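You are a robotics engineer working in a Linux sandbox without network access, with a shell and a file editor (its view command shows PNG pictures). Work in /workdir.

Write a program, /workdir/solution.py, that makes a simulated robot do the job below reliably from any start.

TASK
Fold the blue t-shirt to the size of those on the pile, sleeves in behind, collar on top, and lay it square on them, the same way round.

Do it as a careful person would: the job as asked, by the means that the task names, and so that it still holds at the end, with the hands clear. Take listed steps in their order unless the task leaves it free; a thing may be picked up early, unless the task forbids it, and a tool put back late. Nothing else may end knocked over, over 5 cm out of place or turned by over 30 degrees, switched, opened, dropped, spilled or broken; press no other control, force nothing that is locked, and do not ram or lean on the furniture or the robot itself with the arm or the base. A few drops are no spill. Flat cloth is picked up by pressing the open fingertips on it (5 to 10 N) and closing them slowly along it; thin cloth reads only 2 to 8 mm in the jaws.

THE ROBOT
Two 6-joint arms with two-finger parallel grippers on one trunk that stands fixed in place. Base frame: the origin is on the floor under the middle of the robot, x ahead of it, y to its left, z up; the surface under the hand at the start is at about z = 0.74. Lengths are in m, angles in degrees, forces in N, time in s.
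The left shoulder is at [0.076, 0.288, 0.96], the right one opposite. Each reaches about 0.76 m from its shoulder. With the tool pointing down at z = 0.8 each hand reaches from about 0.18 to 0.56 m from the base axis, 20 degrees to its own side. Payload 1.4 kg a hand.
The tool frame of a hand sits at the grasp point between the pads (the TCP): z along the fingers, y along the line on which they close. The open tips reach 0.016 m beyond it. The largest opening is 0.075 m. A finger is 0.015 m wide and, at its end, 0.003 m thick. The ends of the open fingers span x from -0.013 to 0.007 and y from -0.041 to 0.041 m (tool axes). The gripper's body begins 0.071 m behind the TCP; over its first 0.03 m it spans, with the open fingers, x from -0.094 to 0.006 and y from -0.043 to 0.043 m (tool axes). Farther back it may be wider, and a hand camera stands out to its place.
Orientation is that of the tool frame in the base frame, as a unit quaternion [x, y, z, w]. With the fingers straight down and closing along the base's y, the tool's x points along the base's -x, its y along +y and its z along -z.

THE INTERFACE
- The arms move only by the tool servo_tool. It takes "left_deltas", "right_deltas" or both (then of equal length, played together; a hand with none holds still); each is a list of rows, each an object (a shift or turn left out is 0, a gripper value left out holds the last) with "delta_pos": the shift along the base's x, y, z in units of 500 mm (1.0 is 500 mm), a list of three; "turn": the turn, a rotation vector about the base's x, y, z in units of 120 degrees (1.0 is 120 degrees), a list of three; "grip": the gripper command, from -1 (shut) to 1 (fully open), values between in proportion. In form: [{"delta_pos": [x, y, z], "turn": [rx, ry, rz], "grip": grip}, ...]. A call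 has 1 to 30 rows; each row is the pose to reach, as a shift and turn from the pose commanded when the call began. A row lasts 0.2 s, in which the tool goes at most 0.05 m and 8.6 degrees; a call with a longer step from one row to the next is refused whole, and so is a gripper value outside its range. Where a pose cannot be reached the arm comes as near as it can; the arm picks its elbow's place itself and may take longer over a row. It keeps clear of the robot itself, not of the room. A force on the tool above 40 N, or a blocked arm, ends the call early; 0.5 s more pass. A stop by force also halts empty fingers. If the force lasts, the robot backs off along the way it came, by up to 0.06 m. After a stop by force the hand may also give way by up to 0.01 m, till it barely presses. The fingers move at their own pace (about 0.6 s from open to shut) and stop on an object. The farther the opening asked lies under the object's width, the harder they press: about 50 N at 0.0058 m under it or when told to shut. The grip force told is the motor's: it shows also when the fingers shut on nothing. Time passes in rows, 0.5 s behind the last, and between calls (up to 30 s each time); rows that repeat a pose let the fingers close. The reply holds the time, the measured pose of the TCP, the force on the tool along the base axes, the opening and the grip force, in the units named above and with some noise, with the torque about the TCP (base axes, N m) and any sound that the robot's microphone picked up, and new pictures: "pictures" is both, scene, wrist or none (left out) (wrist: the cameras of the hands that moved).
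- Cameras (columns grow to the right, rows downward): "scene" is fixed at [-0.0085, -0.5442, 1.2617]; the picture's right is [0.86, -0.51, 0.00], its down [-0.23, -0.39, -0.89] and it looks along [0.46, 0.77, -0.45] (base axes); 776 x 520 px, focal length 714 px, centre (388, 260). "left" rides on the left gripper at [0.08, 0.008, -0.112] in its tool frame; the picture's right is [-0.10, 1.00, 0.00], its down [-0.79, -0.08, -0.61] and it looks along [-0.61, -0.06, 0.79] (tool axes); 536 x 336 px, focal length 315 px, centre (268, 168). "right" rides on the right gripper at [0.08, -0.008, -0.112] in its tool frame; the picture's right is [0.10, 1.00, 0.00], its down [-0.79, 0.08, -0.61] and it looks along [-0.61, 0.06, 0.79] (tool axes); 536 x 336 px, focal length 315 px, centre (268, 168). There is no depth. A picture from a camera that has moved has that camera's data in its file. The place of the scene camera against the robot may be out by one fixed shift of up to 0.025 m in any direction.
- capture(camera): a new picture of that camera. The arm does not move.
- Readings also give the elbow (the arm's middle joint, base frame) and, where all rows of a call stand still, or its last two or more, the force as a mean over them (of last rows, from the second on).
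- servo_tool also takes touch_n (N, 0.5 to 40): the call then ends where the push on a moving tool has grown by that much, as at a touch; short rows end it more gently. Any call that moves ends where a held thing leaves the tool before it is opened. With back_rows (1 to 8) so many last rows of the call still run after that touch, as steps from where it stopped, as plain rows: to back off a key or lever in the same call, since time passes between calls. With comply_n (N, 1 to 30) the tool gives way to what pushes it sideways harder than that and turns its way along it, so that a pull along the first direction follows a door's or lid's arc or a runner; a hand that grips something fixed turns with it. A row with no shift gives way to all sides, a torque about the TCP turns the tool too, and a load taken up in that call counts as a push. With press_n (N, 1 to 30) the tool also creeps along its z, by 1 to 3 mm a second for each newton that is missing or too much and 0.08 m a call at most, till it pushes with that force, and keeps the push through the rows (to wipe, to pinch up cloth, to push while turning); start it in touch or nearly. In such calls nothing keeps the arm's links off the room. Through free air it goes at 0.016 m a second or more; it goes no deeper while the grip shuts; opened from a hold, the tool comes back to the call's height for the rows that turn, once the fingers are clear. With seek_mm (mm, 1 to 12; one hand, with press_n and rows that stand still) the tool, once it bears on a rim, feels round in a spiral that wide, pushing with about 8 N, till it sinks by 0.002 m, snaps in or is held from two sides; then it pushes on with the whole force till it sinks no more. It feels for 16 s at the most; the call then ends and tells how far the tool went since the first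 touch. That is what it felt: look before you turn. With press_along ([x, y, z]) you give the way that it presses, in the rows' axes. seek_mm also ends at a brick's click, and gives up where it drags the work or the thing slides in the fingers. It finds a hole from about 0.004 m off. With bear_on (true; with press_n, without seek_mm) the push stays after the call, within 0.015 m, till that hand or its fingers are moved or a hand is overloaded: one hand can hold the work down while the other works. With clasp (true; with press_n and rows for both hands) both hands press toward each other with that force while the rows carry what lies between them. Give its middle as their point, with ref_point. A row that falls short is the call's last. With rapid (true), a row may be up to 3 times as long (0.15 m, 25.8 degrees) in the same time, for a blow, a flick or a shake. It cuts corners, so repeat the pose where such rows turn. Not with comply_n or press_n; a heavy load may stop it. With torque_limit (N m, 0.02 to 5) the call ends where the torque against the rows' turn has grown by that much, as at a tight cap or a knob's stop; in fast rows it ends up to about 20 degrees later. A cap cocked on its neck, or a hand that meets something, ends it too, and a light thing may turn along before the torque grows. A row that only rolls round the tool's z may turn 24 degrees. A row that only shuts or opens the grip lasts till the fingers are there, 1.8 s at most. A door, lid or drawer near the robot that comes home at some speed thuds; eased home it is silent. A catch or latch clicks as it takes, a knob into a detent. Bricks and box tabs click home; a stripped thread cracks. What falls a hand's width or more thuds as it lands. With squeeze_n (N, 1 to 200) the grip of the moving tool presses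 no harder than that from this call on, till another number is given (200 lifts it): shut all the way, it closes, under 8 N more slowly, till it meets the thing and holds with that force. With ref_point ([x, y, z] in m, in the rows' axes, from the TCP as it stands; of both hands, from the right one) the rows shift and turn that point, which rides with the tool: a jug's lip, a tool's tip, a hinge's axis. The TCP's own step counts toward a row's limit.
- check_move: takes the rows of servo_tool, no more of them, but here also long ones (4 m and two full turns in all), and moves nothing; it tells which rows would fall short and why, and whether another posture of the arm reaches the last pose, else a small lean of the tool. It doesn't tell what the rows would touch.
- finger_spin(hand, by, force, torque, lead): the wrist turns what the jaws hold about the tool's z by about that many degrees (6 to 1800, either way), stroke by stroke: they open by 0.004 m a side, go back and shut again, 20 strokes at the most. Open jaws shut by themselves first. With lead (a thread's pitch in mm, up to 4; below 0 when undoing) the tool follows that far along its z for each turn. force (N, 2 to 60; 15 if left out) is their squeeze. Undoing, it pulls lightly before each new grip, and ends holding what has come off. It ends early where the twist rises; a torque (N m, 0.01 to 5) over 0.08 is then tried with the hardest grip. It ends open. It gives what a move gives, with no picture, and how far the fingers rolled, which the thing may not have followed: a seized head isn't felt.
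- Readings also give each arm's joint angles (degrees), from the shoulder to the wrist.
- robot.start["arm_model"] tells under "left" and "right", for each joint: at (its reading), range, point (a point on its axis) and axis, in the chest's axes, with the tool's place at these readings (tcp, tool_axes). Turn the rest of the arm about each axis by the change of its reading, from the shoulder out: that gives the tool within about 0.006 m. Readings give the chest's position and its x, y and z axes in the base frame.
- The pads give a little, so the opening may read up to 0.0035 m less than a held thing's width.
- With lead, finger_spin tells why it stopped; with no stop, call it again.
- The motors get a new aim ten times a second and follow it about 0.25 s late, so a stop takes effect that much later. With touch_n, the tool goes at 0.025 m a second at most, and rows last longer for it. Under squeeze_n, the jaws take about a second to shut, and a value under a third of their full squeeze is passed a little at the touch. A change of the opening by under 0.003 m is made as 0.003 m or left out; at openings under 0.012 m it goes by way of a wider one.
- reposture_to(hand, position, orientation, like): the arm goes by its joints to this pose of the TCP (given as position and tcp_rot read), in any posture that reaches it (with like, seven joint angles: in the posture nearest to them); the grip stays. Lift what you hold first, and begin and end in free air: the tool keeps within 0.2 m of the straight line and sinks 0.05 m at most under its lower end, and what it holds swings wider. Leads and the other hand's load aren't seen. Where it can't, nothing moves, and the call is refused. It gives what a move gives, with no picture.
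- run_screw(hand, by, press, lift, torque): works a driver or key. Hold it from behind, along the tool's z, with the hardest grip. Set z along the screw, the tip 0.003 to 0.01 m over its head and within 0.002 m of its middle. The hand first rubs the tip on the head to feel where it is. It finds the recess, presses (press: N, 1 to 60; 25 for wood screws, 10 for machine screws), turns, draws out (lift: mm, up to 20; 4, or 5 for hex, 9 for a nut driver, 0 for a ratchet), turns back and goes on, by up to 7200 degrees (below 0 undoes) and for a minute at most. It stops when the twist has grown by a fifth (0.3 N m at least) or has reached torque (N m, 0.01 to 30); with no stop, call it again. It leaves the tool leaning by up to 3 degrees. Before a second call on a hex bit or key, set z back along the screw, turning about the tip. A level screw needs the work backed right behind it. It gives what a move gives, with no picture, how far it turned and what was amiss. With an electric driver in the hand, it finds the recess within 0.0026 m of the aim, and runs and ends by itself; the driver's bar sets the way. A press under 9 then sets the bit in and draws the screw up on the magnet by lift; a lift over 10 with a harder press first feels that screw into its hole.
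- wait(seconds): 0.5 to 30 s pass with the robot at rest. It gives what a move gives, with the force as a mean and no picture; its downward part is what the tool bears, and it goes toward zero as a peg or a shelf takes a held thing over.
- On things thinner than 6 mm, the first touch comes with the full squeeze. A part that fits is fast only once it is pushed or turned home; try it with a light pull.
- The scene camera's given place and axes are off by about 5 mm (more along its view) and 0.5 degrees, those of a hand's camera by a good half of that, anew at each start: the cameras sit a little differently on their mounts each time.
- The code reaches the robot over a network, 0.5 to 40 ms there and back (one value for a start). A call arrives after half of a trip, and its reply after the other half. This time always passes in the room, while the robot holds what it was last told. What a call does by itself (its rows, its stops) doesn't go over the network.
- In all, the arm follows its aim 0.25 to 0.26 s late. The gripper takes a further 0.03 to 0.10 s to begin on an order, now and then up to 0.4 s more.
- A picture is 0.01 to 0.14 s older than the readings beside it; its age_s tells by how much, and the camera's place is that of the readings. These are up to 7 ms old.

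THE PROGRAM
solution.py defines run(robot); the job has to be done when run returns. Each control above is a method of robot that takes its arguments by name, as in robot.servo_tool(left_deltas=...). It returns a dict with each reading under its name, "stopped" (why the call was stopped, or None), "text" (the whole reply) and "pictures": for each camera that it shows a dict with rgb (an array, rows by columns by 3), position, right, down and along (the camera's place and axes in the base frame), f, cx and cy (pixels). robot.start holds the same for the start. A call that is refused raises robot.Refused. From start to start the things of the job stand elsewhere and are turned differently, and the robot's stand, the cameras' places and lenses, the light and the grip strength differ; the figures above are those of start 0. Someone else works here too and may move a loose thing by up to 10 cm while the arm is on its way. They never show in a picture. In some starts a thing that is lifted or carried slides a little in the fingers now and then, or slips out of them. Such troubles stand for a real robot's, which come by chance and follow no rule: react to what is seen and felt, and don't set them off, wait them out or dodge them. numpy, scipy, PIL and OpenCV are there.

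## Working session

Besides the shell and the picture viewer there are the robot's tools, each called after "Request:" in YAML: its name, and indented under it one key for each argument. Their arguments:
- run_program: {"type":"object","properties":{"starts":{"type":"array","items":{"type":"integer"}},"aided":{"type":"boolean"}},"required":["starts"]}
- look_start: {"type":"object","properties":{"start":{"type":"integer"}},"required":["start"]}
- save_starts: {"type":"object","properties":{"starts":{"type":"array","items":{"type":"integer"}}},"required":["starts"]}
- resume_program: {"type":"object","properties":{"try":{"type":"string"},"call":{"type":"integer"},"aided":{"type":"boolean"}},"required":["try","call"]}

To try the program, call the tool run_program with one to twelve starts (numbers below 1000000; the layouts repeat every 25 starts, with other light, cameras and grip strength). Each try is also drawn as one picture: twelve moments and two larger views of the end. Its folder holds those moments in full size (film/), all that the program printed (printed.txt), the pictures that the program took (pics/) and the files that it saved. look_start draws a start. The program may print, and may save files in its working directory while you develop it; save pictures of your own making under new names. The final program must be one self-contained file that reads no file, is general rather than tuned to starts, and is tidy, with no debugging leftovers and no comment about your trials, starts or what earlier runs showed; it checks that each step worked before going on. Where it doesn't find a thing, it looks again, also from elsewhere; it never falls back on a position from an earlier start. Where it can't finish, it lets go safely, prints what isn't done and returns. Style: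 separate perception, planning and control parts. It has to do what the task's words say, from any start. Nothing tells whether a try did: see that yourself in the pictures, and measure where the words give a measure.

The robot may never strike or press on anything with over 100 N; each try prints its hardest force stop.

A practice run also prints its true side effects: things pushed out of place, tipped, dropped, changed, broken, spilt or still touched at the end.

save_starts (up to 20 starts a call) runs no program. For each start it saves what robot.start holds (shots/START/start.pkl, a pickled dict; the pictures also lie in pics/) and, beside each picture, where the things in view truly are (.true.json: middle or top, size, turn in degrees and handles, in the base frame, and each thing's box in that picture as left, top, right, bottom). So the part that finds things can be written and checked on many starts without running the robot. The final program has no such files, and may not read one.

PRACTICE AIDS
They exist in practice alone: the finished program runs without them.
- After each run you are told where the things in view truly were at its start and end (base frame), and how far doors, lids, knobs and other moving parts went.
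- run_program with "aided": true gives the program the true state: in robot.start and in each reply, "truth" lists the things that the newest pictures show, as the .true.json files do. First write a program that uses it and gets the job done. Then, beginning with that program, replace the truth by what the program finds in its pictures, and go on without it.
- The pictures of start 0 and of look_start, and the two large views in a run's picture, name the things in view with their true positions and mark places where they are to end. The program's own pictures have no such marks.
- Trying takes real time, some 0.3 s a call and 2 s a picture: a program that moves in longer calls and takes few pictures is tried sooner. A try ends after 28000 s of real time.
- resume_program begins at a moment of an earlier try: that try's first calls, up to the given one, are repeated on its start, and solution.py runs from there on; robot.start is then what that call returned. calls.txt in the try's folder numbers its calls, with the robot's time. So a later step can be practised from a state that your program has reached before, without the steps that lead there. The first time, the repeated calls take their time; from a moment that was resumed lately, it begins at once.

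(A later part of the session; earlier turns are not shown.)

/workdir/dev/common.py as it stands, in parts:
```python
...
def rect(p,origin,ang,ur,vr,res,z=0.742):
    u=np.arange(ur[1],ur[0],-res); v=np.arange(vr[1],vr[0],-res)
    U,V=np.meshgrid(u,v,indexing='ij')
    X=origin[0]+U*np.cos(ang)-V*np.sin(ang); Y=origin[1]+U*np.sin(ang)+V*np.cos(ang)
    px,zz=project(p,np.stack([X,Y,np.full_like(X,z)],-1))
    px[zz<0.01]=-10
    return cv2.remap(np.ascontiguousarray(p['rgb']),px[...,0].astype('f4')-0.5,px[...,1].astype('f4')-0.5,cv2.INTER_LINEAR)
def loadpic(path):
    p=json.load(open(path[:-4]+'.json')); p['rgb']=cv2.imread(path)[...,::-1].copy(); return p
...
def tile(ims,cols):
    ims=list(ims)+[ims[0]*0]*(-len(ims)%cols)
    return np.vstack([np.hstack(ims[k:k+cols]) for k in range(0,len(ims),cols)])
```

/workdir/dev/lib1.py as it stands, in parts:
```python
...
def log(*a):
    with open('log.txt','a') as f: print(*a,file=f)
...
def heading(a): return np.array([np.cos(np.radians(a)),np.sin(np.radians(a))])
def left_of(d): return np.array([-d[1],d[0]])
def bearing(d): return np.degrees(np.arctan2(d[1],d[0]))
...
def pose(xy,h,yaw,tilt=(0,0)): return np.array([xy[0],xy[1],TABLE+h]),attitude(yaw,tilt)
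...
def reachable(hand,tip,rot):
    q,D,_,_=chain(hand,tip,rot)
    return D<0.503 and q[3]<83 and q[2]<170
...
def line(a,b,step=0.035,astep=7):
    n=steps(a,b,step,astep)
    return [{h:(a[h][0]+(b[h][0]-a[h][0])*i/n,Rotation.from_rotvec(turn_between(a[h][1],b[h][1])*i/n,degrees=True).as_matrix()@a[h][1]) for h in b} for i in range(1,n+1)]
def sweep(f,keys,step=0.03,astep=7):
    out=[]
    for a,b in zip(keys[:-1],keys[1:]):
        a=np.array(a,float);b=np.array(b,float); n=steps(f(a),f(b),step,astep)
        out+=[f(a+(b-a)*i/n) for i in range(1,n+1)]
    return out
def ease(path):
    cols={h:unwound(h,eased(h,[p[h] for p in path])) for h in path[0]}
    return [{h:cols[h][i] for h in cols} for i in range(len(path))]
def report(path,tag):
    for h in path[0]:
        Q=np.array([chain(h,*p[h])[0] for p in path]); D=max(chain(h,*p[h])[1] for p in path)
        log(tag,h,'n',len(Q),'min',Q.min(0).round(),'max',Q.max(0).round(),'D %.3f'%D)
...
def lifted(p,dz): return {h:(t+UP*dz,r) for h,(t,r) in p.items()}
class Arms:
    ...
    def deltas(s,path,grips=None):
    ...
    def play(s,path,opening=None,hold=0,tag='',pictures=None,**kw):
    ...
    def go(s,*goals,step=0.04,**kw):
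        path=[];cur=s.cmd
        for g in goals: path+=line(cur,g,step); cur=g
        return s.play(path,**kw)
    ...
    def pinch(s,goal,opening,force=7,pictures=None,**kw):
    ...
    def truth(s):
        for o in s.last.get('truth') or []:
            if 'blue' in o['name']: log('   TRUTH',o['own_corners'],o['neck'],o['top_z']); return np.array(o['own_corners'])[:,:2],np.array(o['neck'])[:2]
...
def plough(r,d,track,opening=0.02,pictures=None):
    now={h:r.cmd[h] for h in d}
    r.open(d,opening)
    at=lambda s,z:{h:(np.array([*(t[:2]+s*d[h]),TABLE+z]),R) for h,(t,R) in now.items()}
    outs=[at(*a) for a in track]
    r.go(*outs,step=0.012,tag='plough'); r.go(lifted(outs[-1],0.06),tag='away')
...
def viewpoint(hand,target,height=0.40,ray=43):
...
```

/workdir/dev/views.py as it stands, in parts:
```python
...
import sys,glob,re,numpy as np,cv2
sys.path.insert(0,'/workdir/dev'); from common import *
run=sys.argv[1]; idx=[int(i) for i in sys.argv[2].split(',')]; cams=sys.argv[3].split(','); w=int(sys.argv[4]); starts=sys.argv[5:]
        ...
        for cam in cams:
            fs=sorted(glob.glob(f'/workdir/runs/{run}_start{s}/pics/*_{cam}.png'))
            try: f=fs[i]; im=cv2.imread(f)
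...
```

View /workdir/v/a.png

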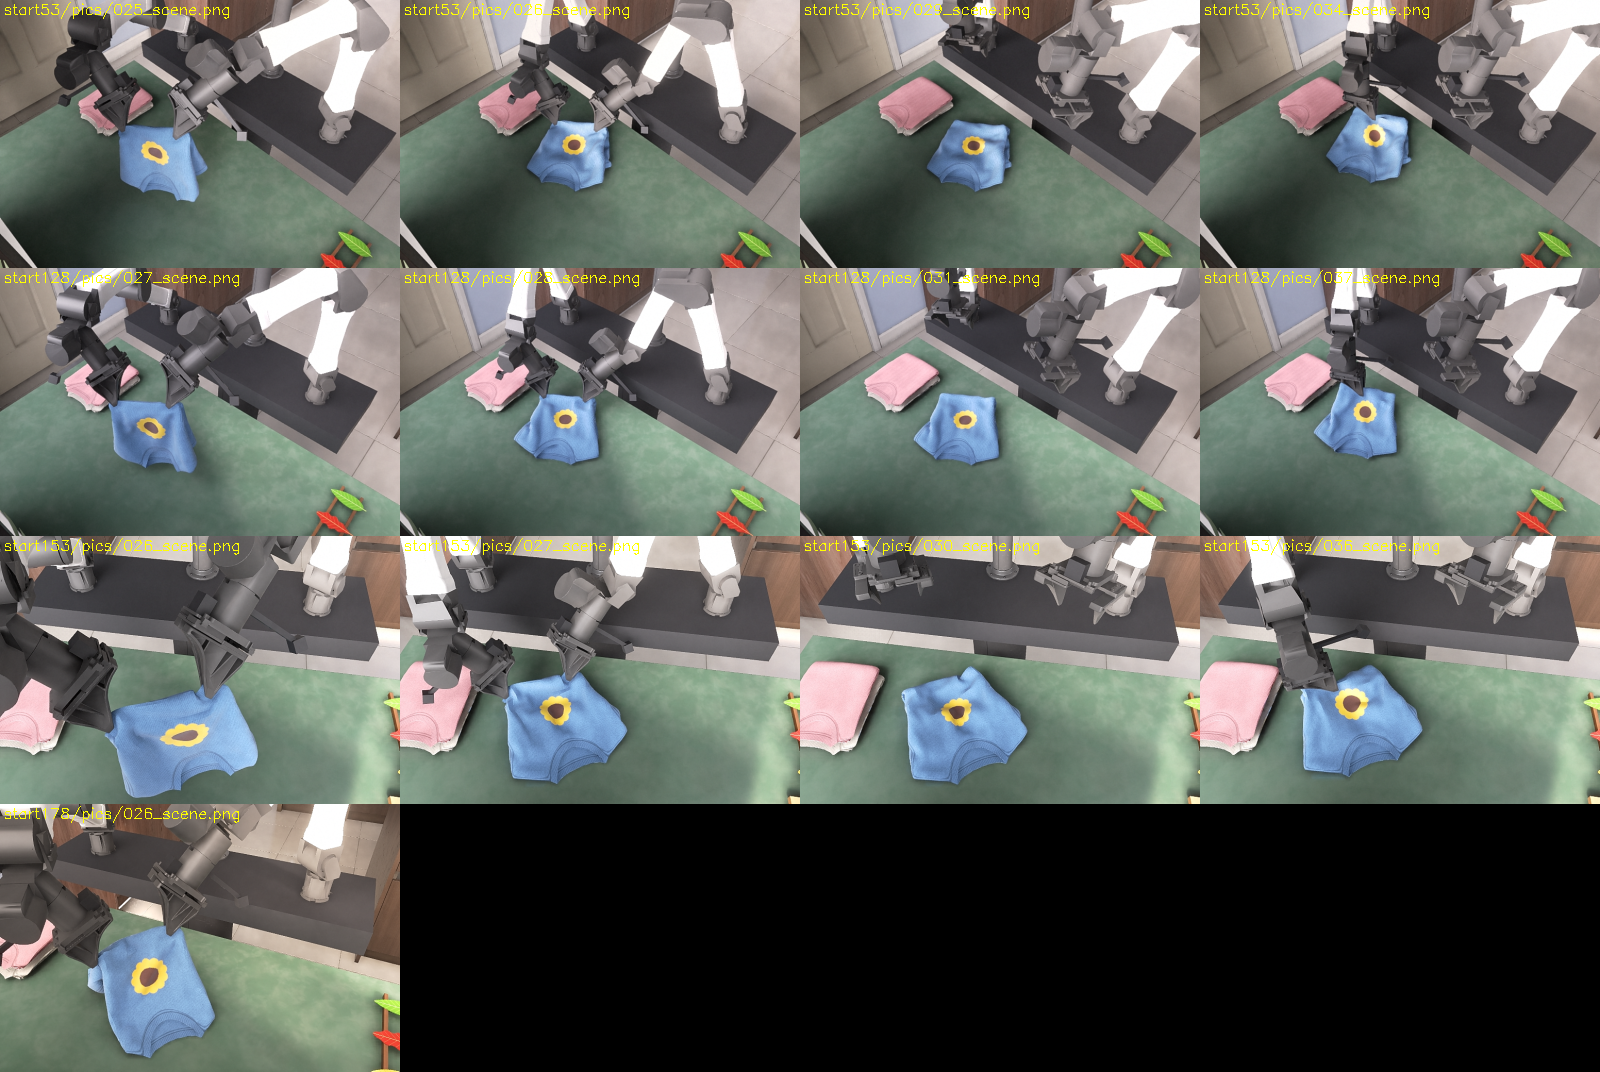

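```bash
cd /workdir; cat > dev/e13.py <<'E'
PARK={'left':pose((0.25,0.3),0.22,-10,(10,0)),'right':pose((0.25,-0.3),0.22,10,(10,0))}
def cross(k):
    x,y,A,h,half,pl,pr,lean=k
    c=np.array([x,y]); u=heading(A); v=left_of(u)
    return {'left':pose(c+half*v,h,A-90,-pl*v+lean*u),'right':pose(c-half*v,h,A+90,pr*v+lean*u)}
def ridge(k):
    x,y,A,h,half,ol,pl,pr,ll,lr=k
    c=np.array([x,y]); u=heading(A); v=left_of(u)
    return {'left':pose(c+half*u,h,A+ol,pl*heading(A+ol)-ll*v),'right':pose(c-half*u,h,A,pr*u+lr*v)}
def planF(c,A,F,B,ol,pl,pr,W=0.175,hf=0.082):
    v=left_of(heading(B)); F=np.array(F)
    K=lambda d,h,l,r:[*(F-d*v),B,h,hf,ol,pl,pr,l,r]
    k0=[*c,A,0,hf,ol,pl,pr,0,0]; k1=list(k0); k1[3]=0.05
    top=K(0.02,0.345,25,25)
    return [k0,k1,K(0.03,0.2,15,15),top],[top,K(0.02,0.325,25,25),K(0.17,W,20,10),K(0.085,W*0.55,10,5),K(0.17-W-0.005,0.022,0,0)]
def run(robot):
    r=Arms(robot)
    for A,c in((0,(0.38,0.09)),(15,(0.38,0.05)),(30,(0.36,0.03)),(45,(0.36,0.0))):
        for ol,pl,pr in((0,0,30),(0,0,40),(-20,0,30),(-20,10,30),(-20,10,40),(0,-10,20)):
            ka,kb=planF(c,A,c,A,ol,pl,pr)
            path=[lifted(ridge(ka[0]),0.1)]+[ridge(k) for k in ka+kb[1:]]
            path=[ease([p])[0] for p in path]
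            t=robot.check_move(**r.deltas(path))['text']
            log('CHK',A,c,ol,pl,pr,t[:420].replace('\n',' | '))
E
cat dev/lib1.py dev/e13.py > solution.py
```

```text
(no output)
```

Request:
run_program:
  starts: [53]
  aided: true

```text
start 53: the program ran to its end; ended at 1 s after 24 calls; force stops 0; side effects: none; picture: runs/019_start53/film.png
truly, at the start (base frame, m): blue t-shirt middle [0.513, 0.104, 0.742], its own corners (two of the hem, then the upper outer ends) [[0.233, 0.159, 0.742], [0.371, -0.144, 0.742], [0.722, -0.078, 0.743], [0.512, 0.381, 0.743]], the middle of its top edge [0.697, 0.188, 0.742], 100% lying open; folded pink t-shirt middle [0.377, -0.335, 0.771], turned -89.0 degrees; folded cream t-shirt middle [0.387, -0.331, 0.75], turned -91.0 degrees; red oak leaf middle [0.332, 0.52, 0.753], turned -90.0 degrees; leaf rest middle [0.375, 0.52, 0.746], turned -90.0 degrees; green salal leaf middle [0.247, 0.52, 0.753], turned -90.0 degrees; yellow beech leaf middle [0.417, 0.52, 0.753], turned -90.0 degrees; press lid middle [0.502, 0.52, 0.758], turned -90.0 degrees
truly, at the end (base frame, m): blue t-shirt middle [0.513, 0.104, 0.742], its own corners (two of the hem, then the upper outer ends) [[0.233, 0.159, 0.742], [0.371, -0.144, 0.742], [0.722, -0.078, 0.743], [0.512, 0.381, 0.743]], the middle of its top edge [0.697, 0.188, 0.742], 100% lying open; folded pink t-shirt middle [0.377, -0.335, 0.771], turned -89.0 degrees; folded cream t-shirt middle [0.387, -0.331, 0.75], turned -91.0 degrees; red oak leaf middle [0.332, 0.52, 0.753], turned -90.0 degrees; leaf rest middle [0.375, 0.52, 0.746], turned -90.0 degrees; green salal leaf middle [0.247, 0.52, 0.753], turned -90.0 degrees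; yellow beech leaf middle [0.417, 0.52, 0.753], turned -90.0 degrees; press lid middle [0.502, 0.52, 0.758], turned -90.0 degrees
```

```bash
cd /workdir; cut -c1-330 runs/019_start53/log.txt | grep -v ease; grep ease runs/019_start53/log.txt | sort | uniq -c
```

```text
CHK 0 (0.38, 0.09) 0 0 30 left hand would fall short: row 2 (row 2: the arm would meet the other arm; short by 0.006 m and 0.0 degrees; another posture of the arm reaches the last pose) | right hand would fall short: row 2, 9 (row 2: the arm would meet the robot's body; short by 0.06 m and 0.0 degrees; no clear posture reaches t
CHK 0 (0.38, 0.09) 0 0 40 left hand would fall short: row 2 (row 2: the arm would meet the other arm; short by 0.024 m and 0.0 degrees; another posture of the arm reaches the last pose) | right hand would fall short: row 2, 9 (row 2: the arm would meet the robot's body; short by 0.085 m and 0.0 degrees; no clear posture reaches 
CHK 0 (0.38, 0.09) -20 0 30 left hand would fall short: row 1, 2 (row 1: the arm would meet the other arm; short by 0.018 m and 2.0 degrees; another posture of the arm reaches the last pose) | right hand would fall short: row 1, 2, 9 (row 1: the arm would meet the other arm; short by 0.008 m and 1.0 degrees; no clear posture rea
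CHK 0 (0.38, 0.09) -20 10 30 right hand would fall short: row 2, 3, 9 (row 2: the arm would meet the robot's body; short by 0.061 m and 0.0 degrees; no clear posture reaches the last pose from here; it does with the tool turned by [18.0, 21.0, 11.0] degrees about the base axes)
CHK 0 (0.38, 0.09) -20 10 40 right hand would fall short: row 2, 3, 9 (row 2: the arm would meet the robot's body; short by 0.085 m and 0.0 degrees; no clear posture reaches the last pose from here)
CHK 0 (0.38, 0.09) 0 -10 20 left hand would fall short: row 1, 2, 3, 9 (row 1: the arm would meet the other arm; short by 0.008 m and 0.0 degrees; another posture of the arm reaches the last pose) | right hand would fall short: row 2, 9 (row 2: the arm would meet the robot's body; short by 0.03 m and 0.0 degrees; no clear postur
CHK 15 (0.38, 0.05) 0 0 30 right hand would fall short: row 2, 3, 9 (row 2: the arm would meet the robot's body; short by 0.058 m and 0.0 degrees; no clear posture reaches the last pose from here; it does with the tool turned by [-4.0, 14.0, 0.0] degrees about the base axes)
CHK 15 (0.38, 0.05) 0 0 40 right hand would fall short: row 2, 3, 9 (row 2: the arm would meet the robot's body; short by 0.085 m and 0.0 degrees; no clear posture reaches the last pose from here; it does with the tool turned by [-8.0, 29.0, 0.0] degrees about the base axes)
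CHK 15 (0.38, 0.05) -20 0 30 right hand would fall short: row 2, 3, 9 (row 2: the arm would meet the robot's body; short by 0.058 m and 0.0 degrees; no clear posture reaches the last pose from here; it does with the tool turned by [-4.0, 14.0, 0.0] degrees about the base axes)
CHK 15 (0.38, 0.05) -20 10 30 right hand would fall short: row 2, 3, 9 (row 2: the arm would meet the robot's body; short by 0.058 m and 0.0 degrees; no clear posture reaches the last pose from here; it does with the tool turned by [-4.0, 14.0, 0.0] degrees about the base axes)
CHK 15 (0.38, 0.05) -20 10 40 right hand would fall short: row 2, 3, 9 (row 2: the arm would meet the robot's body; short by 0.085 m and 0.0 degrees; no clear posture reaches the last pose from here; it does with the tool turned by [-8.0, 29.0, 0.0] degrees about the base axes)
CHK 15 (0.38, 0.05) 0 -10 20 right hand would fall short: row 2, 9 (row 2: the arm would meet the robot's body; short by 0.025 m and 0.0 degrees; no clear posture reaches the last pose from here; it does with the tool turned by [-12.0, 8.0, -4.0] degrees about the base axes)
CHK 30 (0.36, 0.03) 0 0 30 right hand would fall short: row 2, 3, 9 (row 2: the arm would meet the robot's body; short by 0.056 m and 0.0 degrees; no clear posture reaches the last pose from here; it does with the tool turned by [-7.0, 13.0, 0.0] degrees about the base axes)
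CHK 30 (0.36, 0.03) 0 0 40 right hand would fall short: row 2, 3, 9 (row 2: the arm would meet the robot's body; short by 0.085 m and 0.0 degrees; no clear posture reaches the last pose from here; it does with the tool turned by [-15.0, 26.0, 0.0] degrees about the base axes)
CHK 30 (0.36, 0.03) -20 0 30 right hand would fall short: row 2, 3, 9 (row 2: the arm would meet the robot's body; short by 0.056 m and 0.0 degrees; no clear posture reaches the last pose from here; it does with the tool turned by [-7.0, 13.0, 0.0] degrees about the base axes)
CHK 30 (0.36, 0.03) -20 10 30 right hand would fall short: row 2, 3, 9 (row 2: the arm would meet the robot's body; short by 0.056 m and 0.0 degrees; no clear posture reaches the last pose from here; it does with the tool turned by [-7.0, 13.0, 0.0] degrees about the base axes)
CHK 30 (0.36, 0.03) -20 10 40 right hand would fall short: row 2, 3, 9 (row 2: the arm would meet the robot's body; short by 0.085 m and 0.0 degrees; no clear posture reaches the last pose from here; it does with the tool turned by [-15.0, 26.0, 0.0] degrees about the base axes)
CHK 30 (0.36, 0.03) 0 -10 20 right hand would fall short: row 9 (row 9: the arm would meet the robot's body; short by 0.005 m and 0.0 degrees; no clear posture reaches the last pose from here; it does with the tool turned by [-14.0, 4.0, -4.0] degrees about the base axes)
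CHK 45 (0.36, 0.0) 0 0 30 every row is in reach
CHK 45 (0.36, 0.0) 0 0 40 every row is in reach
CHK 45 (0.36, 0.0) -20 0 30 every row is in reach
CHK 45 (0.36, 0.0) -20 10 30 every row is in reach
CHK 45 (0.36, 0.0) -20 10 40 every row is in reach
CHK 45 (0.36, 0.0) 0 -10 20 every row is in reach
     10    ease left [10]
      7    ease left [12]
      4    ease left [14]
      6    ease left [16]
      2    ease left [18]
      4    ease left [20]
      3    ease left [22]
      1    ease left [26]
     11    ease left [2]
      1    ease left [30]
     17    ease left [4]
      8    ease left [6]
      8    ease left [8]
      1    ease right [2]
      1    ease right [6]
```

```bash
cd /workdir; cat > dev/e13.py <<'E'
PARK={'left':pose((0.27,0.3),0.24,-10,(10,0)),'right':pose((0.27,-0.3),0.24,10,(10,0))}
def stance(hand,xy,yaw,least=0,most=35):
    for off in sorted(range(-40,41,5),key=abs):
        for t in range(least,most+1):
            if all(reachable(hand,*pose(xy,h,yaw+off,t*heading(yaw+off))) for h in(-0.025,0.04)): return off,t
def cross(k):
    x,y,A,h,half,ol,pl,orr,pr,lean=k
    c=np.array([x,y]); u=heading(A); v=left_of(u); a,b=A-90+ol,A+90+orr
    return {'left':pose(c+half*v,h,a,pl*heading(a)+lean*u),'right':pose(c-half*v,h,b,pr*heading(b)+lean*u)}
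def planH(M,th,V):
    v=left_of(heading(th)); w=V['wH']; A=V['A']; S=np.array(V['S']); u=heading(A)
    ol,pl=stance('left',M+w*v,th-90,10); orr,pr=stance('right',M-w*v,th+90,10); log('stance',ol,pl,orr,pr)
    K=lambda s,h,lean:[*(S+s*u),A,h,w+0.003,0,12,0,12,lean]
    k0=[*M,th,0,w,ol,pl,orr,pr,0]; k1=[*M,th,0.05,w+0.002,ol,pl,orr,pr,0]; k2=[*M,th,0.24,w+0.003,ol,pl,orr,pr,10]
    return [k0,k1,k2,K(0.22,0.24,20)],[K(0.22,0.24,20),K(0.19,0.19,25),K(0.10,0.10,25),K(0.04,0.045,20),K(0,0.022,12)]
def ridge(k):
    x,y,A,h,half,ol,pl,pr,ll,lr=k
    c=np.array([x,y]); u=heading(A); v=left_of(u)
    return {'left':pose(c+half*u,h,A+ol,pl*heading(A+ol)-ll*v),'right':pose(c-half*u,h,A,pr*u+lr*v)}
def planF(c,A,V):
    B=V['B']; v=left_of(heading(B)); F=np.array(V['F']); W=V['W']; hf=V['hf']; ol=-10; pr=30
    pl=stance('left',c+hf*heading(A),A+ol,5)[1]
    K=lambda d,h,l,r:[*(F-d*v),B,h,hf+0.002,ol,10,pr,l,r]
    k0=[*c,A,0,hf,ol,pl,pr,0,0]; k1=list(k0); k1[3]=0.05
    top=K(0.02,0.345,25,0)
    return [k0,k1,K(0.03,0.2,15,0),top],[top,K(0.02,0.325,25,0),K(0.17,W,20,0),K(0.085,W*0.55,15,-5),K(0.17-W-0.005,0.024,10,-10)]
BASE=dict(A=35,S=(0.39,-0.05),wH=0.115,opH=0.06,uH=0.21,B=45,F=(0.38,0.06),W=0.175,hf=0.08,uF=0.10,vF=0.09,opF=0.06)
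VAR={53:{},128:dict(wH=0.135),153:dict(opF=0.075),178:dict(wH=0.10,opH=0.05,W=0.165),3:dict(wH=0.135,opF=0.075,W=0.185),78:dict(hf=0.087,uF=0.102)}
def run(robot):
    st=int(os.getcwd().split('start')[-1].split('_')[0])
    V={**BASE,**VAR.get(st,{})}; log('VAR',VAR.get(st))
    r=Arms(robot); c,neck=r.truth(); hem=(c[0]+c[1])/2; th=bearing(neck-hem)
    ka,kb=planH(hem+V['uH']*heading(th),th,V); g=cross(ka[0])
    r.go(lifted(g,0.15),lifted(g,0.04),opening=V['opH'],tag='above'); r.pinch(g,V['opH'])
    if not r.play(sweep(cross,ka),hold=2,tag='hang',opening=0,pictures='scene'): return
    if not r.play(sweep(cross,kb,0.025),hold=1,tag='lay'): return
    A=V['A']; u=heading(A); v=left_of(u); S=np.array(V['S'])
    plough(r,{h:-u for h in HANDS},[(0.02,0.018),(0.035,0.009),(0.055,0.009)])
    r.go(lifted(r.cmd,0.1))
    r.go({'right':PARK['right'],'left':viewpoint('left',S+0.11*u,0.45)},opening=0.075,hold=1,pictures='both',tag='look1'); c,neck=r.truth()
    log('neck',(neck-S)@u,(neck-S)@v)
    ka,kb=planF(neck-(0.434-V['uH']-0.004-V['uF'])*u+V['vF']*v,A,V); g=ridge(ka[0])
    r.go({'left':lifted(g,0.15)['left']},opening=V['opF']); r.go(lifted(g,0.12),lifted(g,0.04),opening=V['opF'],tag='above'); r.pinch(lifted(g,0.003),V['opF'])
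    if not r.play(sweep(ridge,ka),hold=4,tag='hang',opening=0,pictures='scene'): return
    if not r.play(sweep(ridge,kb[:3],0.025),tag='lay',pictures='scene'): return
    if not r.play(sweep(ridge,kb[2:],0.025),hold=1,tag='lay',pictures='scene'): return
    u=heading(V['B']); v=left_of(u); F=np.array(kb[-1][:2])
    plough(r,{h:v for h in HANDS},[(0.02,0.02),(0.035,0.012),(0.06,0.012)])
    r.go(lifted(r.cmd,0.1))
    r.go({'right':PARK['right'],'left':viewpoint('left',F-0.075*v+0.01*u,0.42)},opening=0.075,hold=1,pictures='both',tag='look2'); c,neck=r.truth()
if __name__=='__main__':
    th=24.6; ka,kb=planH(np.array([0.302,0.008])+0.21*heading(th),th,BASE)
    report(ease([cross(ka[0])]+sweep(cross,ka)),'a');report(ease(sweep(cross,kb)),'b')
    u=heading(35); ka,kb=planF(np.array(BASE['S'])+0.09*u+0.09*left_of(u),35,BASE); log(ka[0])
    report(ease([ridge(ka[0])]+sweep(ridge,ka)),'a');report(ease(sweep(ridge,kb)),'b')
E
cat dev/lib1.py dev/e13.py > solution.py; rm -f log.txt; python solution.py; cat log.txt
```

```text
stance 0 10 -20 35
   ease right [ 0  0  2  0  0  0  2  2  5  8 11 14 17 20 20 22]
a left n 16 min [-23.  20.  65.  32.  -8.  34.] max [-16.  42.  99.  69.  10.  49.] D 0.465
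a right n 16 min [ 24.  41.  41.  46.  15. -97.] max [ 25.  72.  54.  62.  33. -63.] D 0.502
   ease right [14 11  8  5  2  0  0  0  0  0  0  0]
b left n 12 min [-50.  23.  77.  22.  11.   6.] max [-26.  32. 114.  54.  21.  32.] D 0.439
b right n 12 min [  20.   35.   43.   25.   15. -103.] max [ 25.  51. 105.  51.  17. -97.] D 0.499
[np.float64(0.41210180471441515), np.float64(0.0753455632576034), 35, 0, 0.08, -10, 5, 30, 0, 0]
a left n 14 min [-23.  20.  57.  48.  -2. -58.] max [-21.  56.  80.  74.   4. -46.] D 0.480
a right n 14 min [45.  8. 64. -0. -8. -0.] max [ 51.  37. 114.  73.   0.  14.] D 0.468
   ease left [0 0 0 0 0 0 0 2 4 1 0 0 0 0 0 0 0]
b left n 17 min [-28.  18.  44.  23.  -2. -63.] max [-21.  52. 108.  69.   4. -57.] D 0.499
b right n 17 min [ 23.   9.  71.   1. -15. -20.] max [ 57.  29. 123.  67.  11.   8.] D 0.453
```

Request:
run_program:
  starts: [53,128,153,178,3,78]
  aided: true

```text
start 53: the program ran to its end; ended at 71 s after 22 calls; force stops 0; side effects: tee is still touched; picture: runs/020_start53/film.png
truly, at the start (base frame, m): blue t-shirt middle [0.513, 0.104, 0.742], its own corners (two of the hem, then the upper outer ends) [[0.233, 0.159, 0.742], [0.371, -0.144, 0.742], [0.722, -0.078, 0.743], [0.512, 0.381, 0.743]], the middle of its top edge [0.697, 0.188, 0.742], 100% lying open; folded pink t-shirt middle [0.377, -0.335, 0.771], turned -89.0 degrees; folded cream t-shirt middle [0.387, -0.331, 0.75], turned -91.0 degrees; red oak leaf middle [0.332, 0.52, 0.753], turned -90.0 degrees; leaf rest middle [0.375, 0.52, 0.746], turned -90.0 degrees; green salal leaf middle [0.247, 0.52, 0.753], turned -90.0 degrees; yellow beech leaf middle [0.417, 0.52, 0.753], turned -90.0 degrees; press lid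 middle [0.502, 0.52, 0.758], turned -90.0 degrees
truly, at the end (base frame, m): blue t-shirt middle [0.41, 0.011, 0.754], its own corners (two of the hem, then the upper outer ends) [[0.441, 0.056, 0.762], [0.47, 0.05, 0.745], [0.44, 0.053, 0.741], [0.452, 0.013, 0.755]], the middle of its top edge [0.498, 0.096, 0.742], 32% lying open; folded cream t-shirt middle [0.387, -0.331, 0.75], turned -91.0 degrees; folded pink t-shirt middle [0.377, -0.335, 0.771], turned -89.0 degrees; red oak leaf middle [0.332, 0.52, 0.753], turned -90.0 degrees; leaf rest middle [0.375, 0.52, 0.746], turned -90.0 degrees; press lid middle [0.502, 0.52, 0.758], turned -90.0 degrees; green salal leaf middle [0.247, 0.52, 0.753], turned -90.0 degrees

start 128: the program ran to its end; ended at 77 s after 22 calls; force stops 0; side effects: none; picture: runs/020_start128/film.png
truly, at the start (base frame, m): blue t-shirt middle [0.513, 0.104, 0.742], its own corners (two of the hem, then the upper outer ends) [[0.233, 0.159, 0.742], [0.371, -0.144, 0.742], [0.722, -0.078, 0.743], [0.512, 0.381, 0.743]], the middle of its top edge [0.697, 0.188, 0.742], 100% lying open; folded pink t-shirt middle [0.377, -0.335, 0.771], turned -89.0 degrees; folded cream t-shirt middle [0.387, -0.331, 0.75], turned -91.0 degrees; red oak leaf middle [0.332, 0.52, 0.753], turned -90.0 degrees; green salal leaf middle [0.247, 0.52, 0.753], turned -90.0 degrees; leaf rest middle [0.375, 0.52, 0.746], turned -90.0 degrees; yellow beech leaf middle [0.417, 0.52, 0.753], turned -90.0 degrees; press lid middle [0.502, 0.52, 0.758], turned -90.0 degrees
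truly, at the end (base frame, m): blue t-shirt middle [0.412, 0.015, 0.752], its own corners (two of the hem, then the upper outer ends) [[0.447, 0.064, 0.747], [0.512, 0.031, 0.744], [0.448, 0.066, 0.741], [0.467, 0.01, 0.748]], the middle of its top edge [0.496, 0.105, 0.742], 32% lying open; folded pink t-shirt middle [0.377, -0.335, 0.771], turned -89.0 degrees; folded cream t-shirt middle [0.387, -0.331, 0.75], turned -91.0 degrees

start 153: the program ran to its end; ended at 84 s after 24 calls; force stops 0; side effects: none; picture: runs/020_start153/film.png
truly, at the start (base frame, m): blue t-shirt middle [0.513, 0.104, 0.742], its own corners (two of the hem, then the upper outer ends) [[0.233, 0.159, 0.742], [0.371, -0.144, 0.742], [0.722, -0.078, 0.743], [0.512, 0.381, 0.743]], the middle of its top edge [0.697, 0.188, 0.742], 100% lying open; folded pink t-shirt middle [0.377, -0.335, 0.771], turned -89.0 degrees; folded cream t-shirt middle [0.387, -0.331, 0.75], turned -91.0 degrees; red oak leaf middle [0.332, 0.52, 0.753], turned -90.0 degrees; leaf rest middle [0.375, 0.52, 0.746], turned -90.0 degrees; green salal leaf middle [0.247, 0.52, 0.753], turned -90.0 degrees; press lid middle [0.502, 0.52, 0.758], turned -90.0 degrees
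truly, at the end (base frame, m): blue t-shirt middle [0.406, 0.028, 0.754], its own corners (two of the hem, then the upper outer ends) [[0.437, 0.081, 0.745], [0.512, 0.045, 0.745], [0.448, 0.064, 0.741], [0.449, 0.065, 0.743]], the middle of its top edge [0.485, 0.122, 0.742], 33% lying open; folded pink t-shirt middle [0.377, -0.335, 0.771], turned -89.0 degrees; folded cream t-shirt middle [0.387, -0.331, 0.75], turned -91.0 degrees

start 178: the program ran to its end; ended at 68 s after 22 calls; force stops 0; side effects: none; picture: runs/020_start178/film.png
truly, at the start (base frame, m): blue t-shirt middle [0.513, 0.104, 0.742], its own corners (two of the hem, then the upper outer ends) [[0.233, 0.159, 0.742], [0.371, -0.144, 0.742], [0.722, -0.078, 0.743], [0.512, 0.381, 0.743]], the middle of its top edge [0.697, 0.188, 0.742], 100% lying open; folded pink t-shirt middle [0.377, -0.335, 0.771], turned -89.0 degrees; folded cream t-shirt middle [0.387, -0.33, 0.75], turned -91.0 degrees; red oak leaf middle [0.332, 0.52, 0.753], turned -90.0 degrees; leaf rest middle [0.374, 0.52, 0.746], turned -90.0 degrees; yellow beech leaf middle [0.417, 0.52, 0.753], turned -90.0 degrees; green salal leaf middle [0.247, 0.52, 0.753], turned -90.0 degrees; press lid middle [0.502, 0.52, 0.758], turned -90.0 degrees
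truly, at the end (base frame, m): blue t-shirt middle [0.397, 0.009, 0.759], its own corners (two of the hem, then the upper outer ends) [[0.436, 0.047, 0.759], [0.423, 0.08, 0.742], [0.414, 0.019, 0.741], [0.441, 0.04, 0.754]], the middle of its top edge [0.522, 0.031, 0.76], 25% lying open; folded pink t-shirt middle [0.377, -0.335, 0.771], turned -89.0 degrees; folded cream t-shirt middle [0.387, -0.33, 0.75], turned -91.0 degrees

start 3: the program ran to its end; ended at 75 s after 24 calls; force stops 0; side effects: none; picture: runs/020_start3/film.png
truly, at the start (base frame, m): blue t-shirt middle [0.513, 0.104, 0.742], its own corners (two of the hem, then the upper outer ends) [[0.233, 0.159, 0.742], [0.371, -0.144, 0.742], [0.722, -0.078, 0.743], [0.512, 0.381, 0.743]], the middle of its top edge [0.697, 0.188, 0.742], 100% lying open; folded pink t-shirt middle [0.377, -0.335, 0.771], turned -89.0 degrees; folded cream t-shirt middle [0.387, -0.331, 0.75], turned -91.0 degrees
truly, at the end (base frame, m): blue t-shirt middle [0.4, 0.016, 0.753], its own corners (two of the hem, then the upper outer ends) [[0.399, 0.098, 0.746], [0.487, 0.035, 0.742], [0.441, 0.03, 0.741], [0.441, 0.04, 0.743]], the middle of its top edge [0.478, 0.112, 0.742], 36% lying open; folded pink t-shirt middle [0.377, -0.335, 0.771], turned -89.0 degrees; folded cream t-shirt middle [0.387, -0.331, 0.75], turned -91.0 degrees

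start 78: the program ran to its end; ended at 66 s after 22 calls; force stops 0; side effects: tee is still touched; picture: runs/020_start78/film.png
truly, at the start (base frame, m): blue t-shirt middle [0.513, 0.104, 0.742], its own corners (two of the hem, then the upper outer ends) [[0.233, 0.159, 0.742], [0.371, -0.144, 0.742], [0.722, -0.078, 0.743], [0.512, 0.381, 0.743]], the middle of its top edge [0.697, 0.188, 0.742], 100% lying open; folded pink t-shirt middle [0.377, -0.335, 0.771], turned -89.0 degrees; folded cream t-shirt middle [0.387, -0.33, 0.75], turned -91.0 degrees; green salal leaf middle [0.247, 0.52, 0.753], turned -90.0 degrees; leaf rest middle [0.374, 0.52, 0.746], turned -90.0 degrees; yellow beech leaf middle [0.417, 0.52, 0.753], turned -90.0 degrees; press lid middle [0.502, 0.52, 0.758], turned -90.0 degrees
truly, at the end (base frame, m): blue t-shirt middle [0.41, 0.006, 0.753], its own corners (two of the hem, then the upper outer ends) [[0.443, 0.041, 0.753], [0.494, 0.033, 0.743], [0.429, 0.051, 0.741], [0.453, 0.027, 0.76]], the middle of its top edge [0.497, 0.09, 0.742], 32% lying open; folded cream t-shirt middle [0.387, -0.33, 0.75], turned -91.0 degrees; folded pink t-shirt middle [0.377, -0.335, 0.771], turned -89.0 degrees; red oak leaf middle [0.332, 0.52, 0.753], turned -90.0 degrees; leaf rest middle [0.374, 0.52, 0.746], turned -90.0 degrees; press lid middle [0.502, 0.52, 0.758], turned -90.0 degrees; green salal leaf middle [0.247, 0.52, 0.753], turned -90.0 degrees
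```

```bash
cd /workdir; for s in 53 128 153 178 3 78; do echo == $s; grep -E -A2 "^\[close" runs/020_start$s/log.txt | grep -o "gap.*" | tr '\n' ';'; grep -E ">>|TRUTH|^neck" runs/020_start$s/log.txt | tail -n +2| cut -c1-200; done; python - <<'E'
import cv2,glob,numpy as np,sys
sys.path.insert(0,'dev'); from common import tile
ims=[]
for s in (53,128,153,178):
    fs=sorted(glob.glob(f'runs/020_start{s}/pics/*_scene.png'))
    for f in (fs+[fs[-1]]*6)[1:7]:
        im=cv2.resize(cv2.imread(f),(330,221),interpolation=cv2.INTER_AREA); cv2.putText(im,f[9:],(3,14),0,0.5,(0,255,255),1); ims.append(im)
cv2.imwrite('v/a.png',tile(ims,6))
E
```

```text
== 53
gap 0.0027 50.1;gap 0.0019 50.2;gap 0.0046 50.0;gap 0.0076 12.2;   TRUTH [[0.429, 0.136, 0.749], [0.56, -0.075, 0.744], [0.552, -0.106, 0.741], [0.387, 0.15, 0.741]] [0.551, 0.072, 0.742] 0.77
neck 0.2018598043653553 0.007590743150738572
     >> right hand out of reach, approached as far as the arm can: row 5 (row 5: the arm would meet the robot's body; short by 0.006 m and 0.0 degrees)
     >> right hand out of reach, approached as far as the arm can: row 1 (row 1: the arm would meet the robot's body; short by 0.029 m and 1.0 degrees)
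     >> right hand out of reach, approached as far as the arm can: row 1 (row 1: the arm would meet the robot's body; short by 0.024 m and 0.0 degrees)
     >> right hand out of reach, approached as far as the arm can: row 1 (row 1: the arm would meet the robot's body; short by 0.017 m and 2.0 degrees)
   TRUTH [[0.441, 0.056, 0.762], [0.47, 0.05, 0.745], [0.44, 0.053, 0.741], [0.452, 0.013, 0.755]] [0.498, 0.096, 0.742] 0.779
== 128
gap 0.0034 33.2;gap 0.0025 49.8;gap 0.0039 50.2;gap 0.0076 11.3;   TRUTH [[0.404, 0.16, 0.742], [0.607, -0.059, 0.742], [0.571, -0.154, 0.741], [0.36, 0.158, 0.741]] [0.559, 0.069, 0.742] 0.773
neck 0.20669229141061413 0.0005446755270632332
     >> right hand out of reach, approached as far as the arm can: row 5 (row 5: the arm would meet the robot's body; short by 0.006 m and 0.0 degrees)
     >> right hand out of reach, approached as far as the arm can: row 1 (row 1: the arm would meet the robot's body; short by 0.031 m and 1.0 degrees)
   TRUTH [[0.447, 0.064, 0.747], [0.512, 0.031, 0.744], [0.448, 0.066, 0.741], [0.467, 0.01, 0.748]] [0.496, 0.105, 0.742] 0.783
== 153
gap 0.0068 4.9;gap 0.002 28.0;gap 0.0092 5.2;gap 0.0108 0.1;   TRUTH [[0.422, 0.162, 0.742], [0.558, -0.076, 0.741], [0.585, -0.091, 0.741], [0.378, 0.17, 0.741]] [0.549, 0.075, 0.742] 0.773
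neck 0.20194222958583047 0.01119535215630764
     >> stopped in row 7 (right hand): the held thing left the tool; the commanded pose is now the measured one
     >> stopped in row 1 (right hand): the held thing left the tool; the commanded pose is now the measured one
     >> right hand out of reach, approached as far as the arm can: row 5 (row 5: the arm would meet the robot's body; short by 0.009 m and 0.0 degrees)
     >> right hand out of reach, approached as far as the arm can: row 1 (row 1: the arm would meet the robot's body; short by 0.031 m and 0.0 degrees)
   TRUTH [[0.437, 0.081, 0.745], [0.512, 0.045, 0.745], [0.448, 0.064, 0.741], [0.449, 0.065, 0.743]] [0.485, 0.122, 0.742] 0.786
== 178
gap 0.0029 49.6;gap 0.002 50.1;gap 0.0027 49.8;gap 0.0068 10.8;   TRUTH [[0.434, 0.113, 0.741], [0.561, -0.073, 0.75], [0.586, -0.118, 0.741], [0.376, 0.143, 0.741]] [0.541, 0.098, 0.743] 0.775
neck 0.2085812712675926 0.034624460665762836
     >> right hand out of reach, approached as far as the arm can: row 6 (row 6: the arm would meet the robot's body; short by 0.004 m and 0.0 degrees)
     >> right hand out of reach, approached as far as the arm can: row 1 (row 1: the arm would meet the robot's body; short by 0.028 m and 1.0 degrees)
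   TRUTH [[0.436, 0.047, 0.759], [0.423, 0.08, 0.742], [0.414, 0.019, 0.741], [0.441, 0.04, 0.754]] [0.522, 0.031, 0.76] 0.8
== 3
gap 0.0068 5.4;gap 0.0023 50.1;gap 0.0087 0.9;gap 0.0093 12.3;   TRUTH [[0.391, 0.151, 0.742], [0.603, -0.064, 0.742], [0.569, -0.164, 0.741], [0.363, 0.15, 0.741]] [0.556, 0.069, 0.742] 0.772
neck 0.20423483527774716 0.0022654048361163675
     >> stopped in row 7 (right hand): the held thing left the tool; the commanded pose is now the measured one
     >> right hand out of reach, approached as far as the arm can: row 3 (row 3: the arm would meet the robot's body; short by 0.005 m and 0.0 degrees)
     >> right hand out of reach, approached as far as the arm can: row 1 (row 1: the arm would meet the robot's body; short by 0.033 m and 0.0 degrees)
   TRUTH [[0.399, 0.098, 0.746], [0.487, 0.035, 0.742], [0.441, 0.03, 0.741], [0.441, 0.04, 0.743]] [0.478, 0.112, 0.742] 0.786
== 78
gap 0.003 36.7;gap 0.0018 36.1;gap 0.0045 46.9;gap 0.0084 12.5;   TRUTH [[0.402, 0.114, 0.742], [0.578, -0.068, 0.745], [0.55, -0.113, 0.741], [0.374, 0.141, 0.741]] [0.555, 0.076, 0.742] 0.774
neck 0.20743071828791548 0.008573045582490349
     >> right hand out of reach, approached as far as the arm can: row 4 (row 4: the arm would meet the robot's body; short by 0.008 m and 0.0 degrees)
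     >> right hand out of reach, approached as far as the arm can: row 1 (row 1: the arm would meet the robot's body; short by 0.031 m and 0.0 degrees)
     >> right hand out of reach, approached as far as the arm can: row 1 (row 1: the arm would meet the robot's body; short by 0.031 m and 0.0 degrees)
     >> right hand out of reach, approached as far as the arm can: row 1 (row 1: the arm would meet the robot's body; short by 0.014 m and 2.0 degrees)
   TRUTH [[0.443, 0.041, 0.753], [0.494, 0.033, 0.743], [0.429, 0.051, 0.741], [0.453, 0.027, 0.76]] [0.497, 0.09, 0.742] 0.78
```

View /workdir/v/a.png

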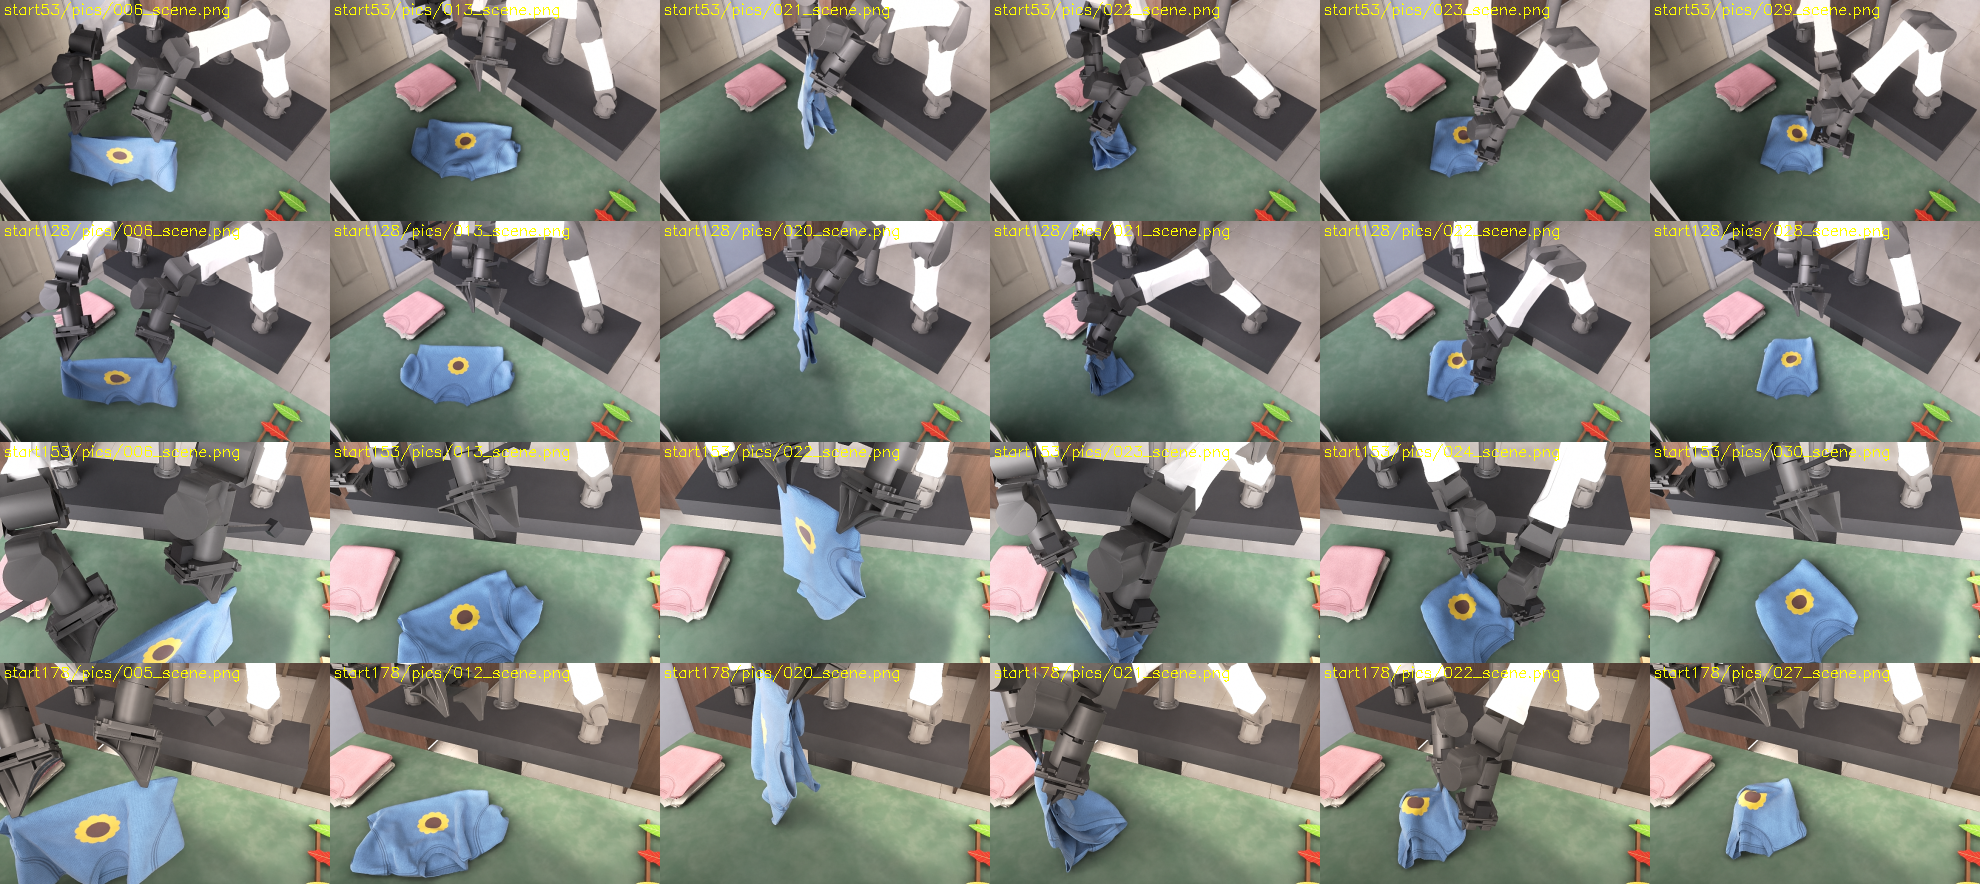

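```bash
cd /workdir; cat > dev/top.py <<'E'
"""top.py RUN cam idx x y ang z size starts... : rectified view round (x,y), grid 2.5 cm ticks, nominal 0.189x0.229 box about the blue blob"""
import sys,glob,numpy as np,cv2
sys.path.insert(0,'/workdir/dev'); from common import *
run,cam=sys.argv[1:3]; idxs=[int(i) for i in sys.argv[3].split(',')]; x,y,ang,z,size=map(float,sys.argv[4:9]); ims=[]
N=390
for s in sys.argv[9:]:
  for idx in idxs:
    fs=sorted(glob.glob(f'/workdir/runs/{run}_start{s}/pics/*_{cam}.png'))
    try: p=loadpic(fs[idx])
    except IndexError: ims.append(np.zeros((N,N,3),'u1')); continue
    res=size/N; im=np.ascontiguousarray(rect(p,(x,y),np.radians(ang),(-size/2,size/2),(-size/2,size/2),res,z)[:N,:N,::-1])
    f=im.astype(float); m=((f[...,0]>1.25*f[...,2]+8)&(f[...,0]>1.1*f[...,1])).astype('u1')
    m=cv2.morphologyEx(m,cv2.MORPH_OPEN,np.ones((3,3),'u1')); cs=cv2.findContours(m,cv2.RETR_EXTERNAL,cv2.CHAIN_APPROX_NONE)[0]
    t=''
    if cs:
        c=max(cs,key=cv2.contourArea); R=cv2.minAreaRect(c); cv2.polylines(im,[cv2.boxPoints(R).astype(int)],True,(0,0,255),1); t='%.3f x %.3f'%tuple(sorted(np.array(R[1])*res))
    cv2.putText(im,f'{s} {t}',(3,16),0,0.55,(0,255,255),2); cv2.line(im,(5,N-8),(5+int(0.1/res),N-8),(255,255,255),2); ims.append(im)
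cv2.imwrite('/workdir/v/a.png',tile(ims,min(len(ims),4 if len(ims)!=6 else 3)))
E
python dev/top.py 020 left -1 0.42 0.02 45 0.755 0.4 128 153 3 178; cp v/a.png v/b.png; python dev/top.py 020 left 1 0.48 0.01 35 0.745 0.6 128 153 3 53; python -c "
import cv2,numpy as np; cv2.imwrite('v/a.png',np.vstack([cv2.imread('v/a.png'),cv2.imread('v/b.png')]))"
```

```text
(no output)
```

View /workdir/v/a.png

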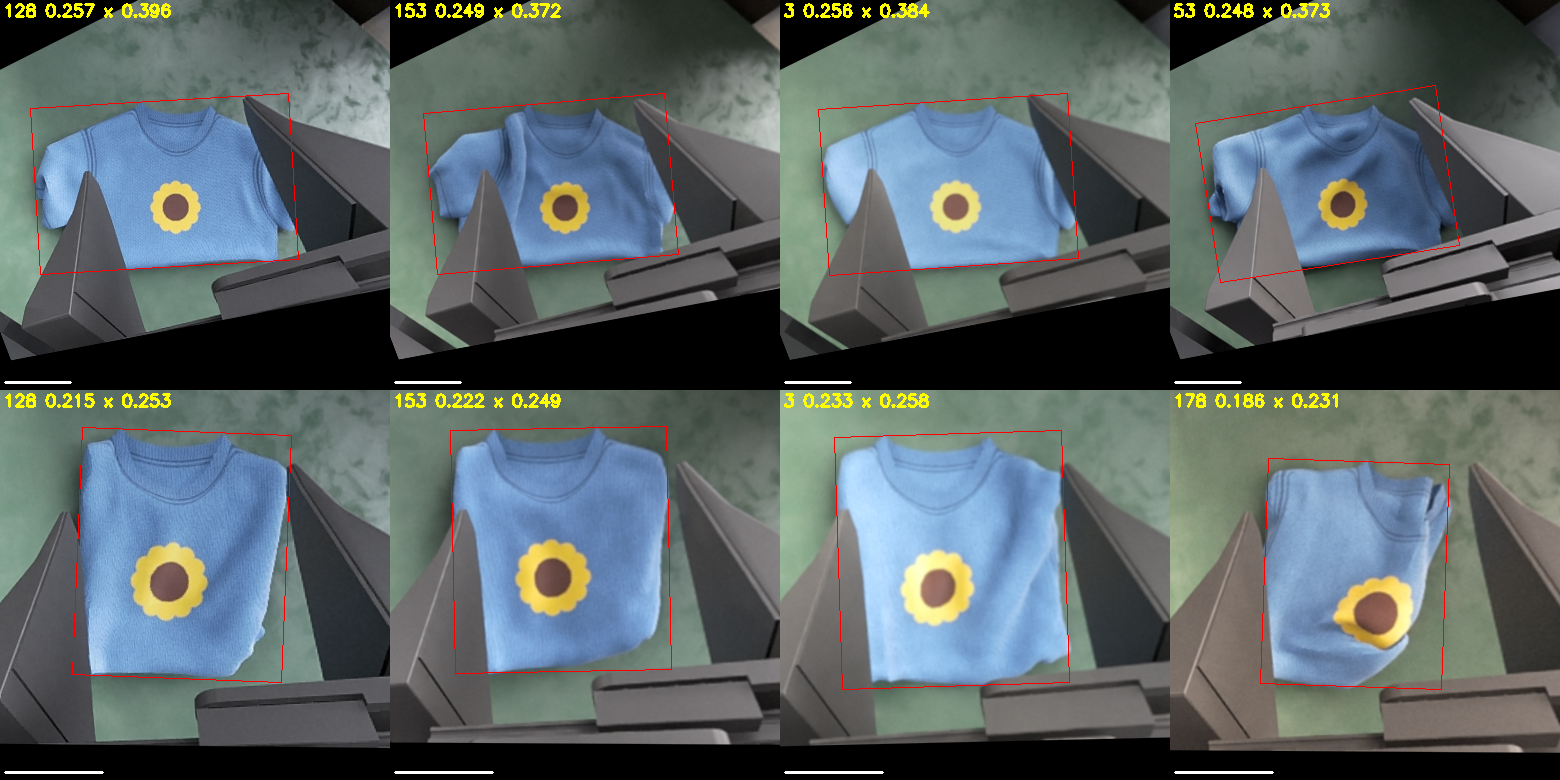

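```bash
cd /workdir; python - <<'E'
import cv2,glob,numpy as np,sys
sys.path.insert(0,'dev'); from common import tile
ims=[]
for s,(x,y) in ((128,(170,130)),(53,(150,130)),(178,(40,130)),(153,(120,160))):
    fs=sorted(glob.glob(f'runs/020_start{s}/pics/*_scene.png'))
    for f in fs[3:7]:
        im=cv2.imread(f)[y:y+360,x:x+300]; im=cv2.resize(im,(400,480),interpolation=cv2.INTER_CUBIC); cv2.putText(im,f[9:],(3,14),0,0.5,(0,255,255),1); ims.append(im)
cv2.imwrite('v/a.png',tile(ims[:8],4))
E
```

```text
(no output)
```

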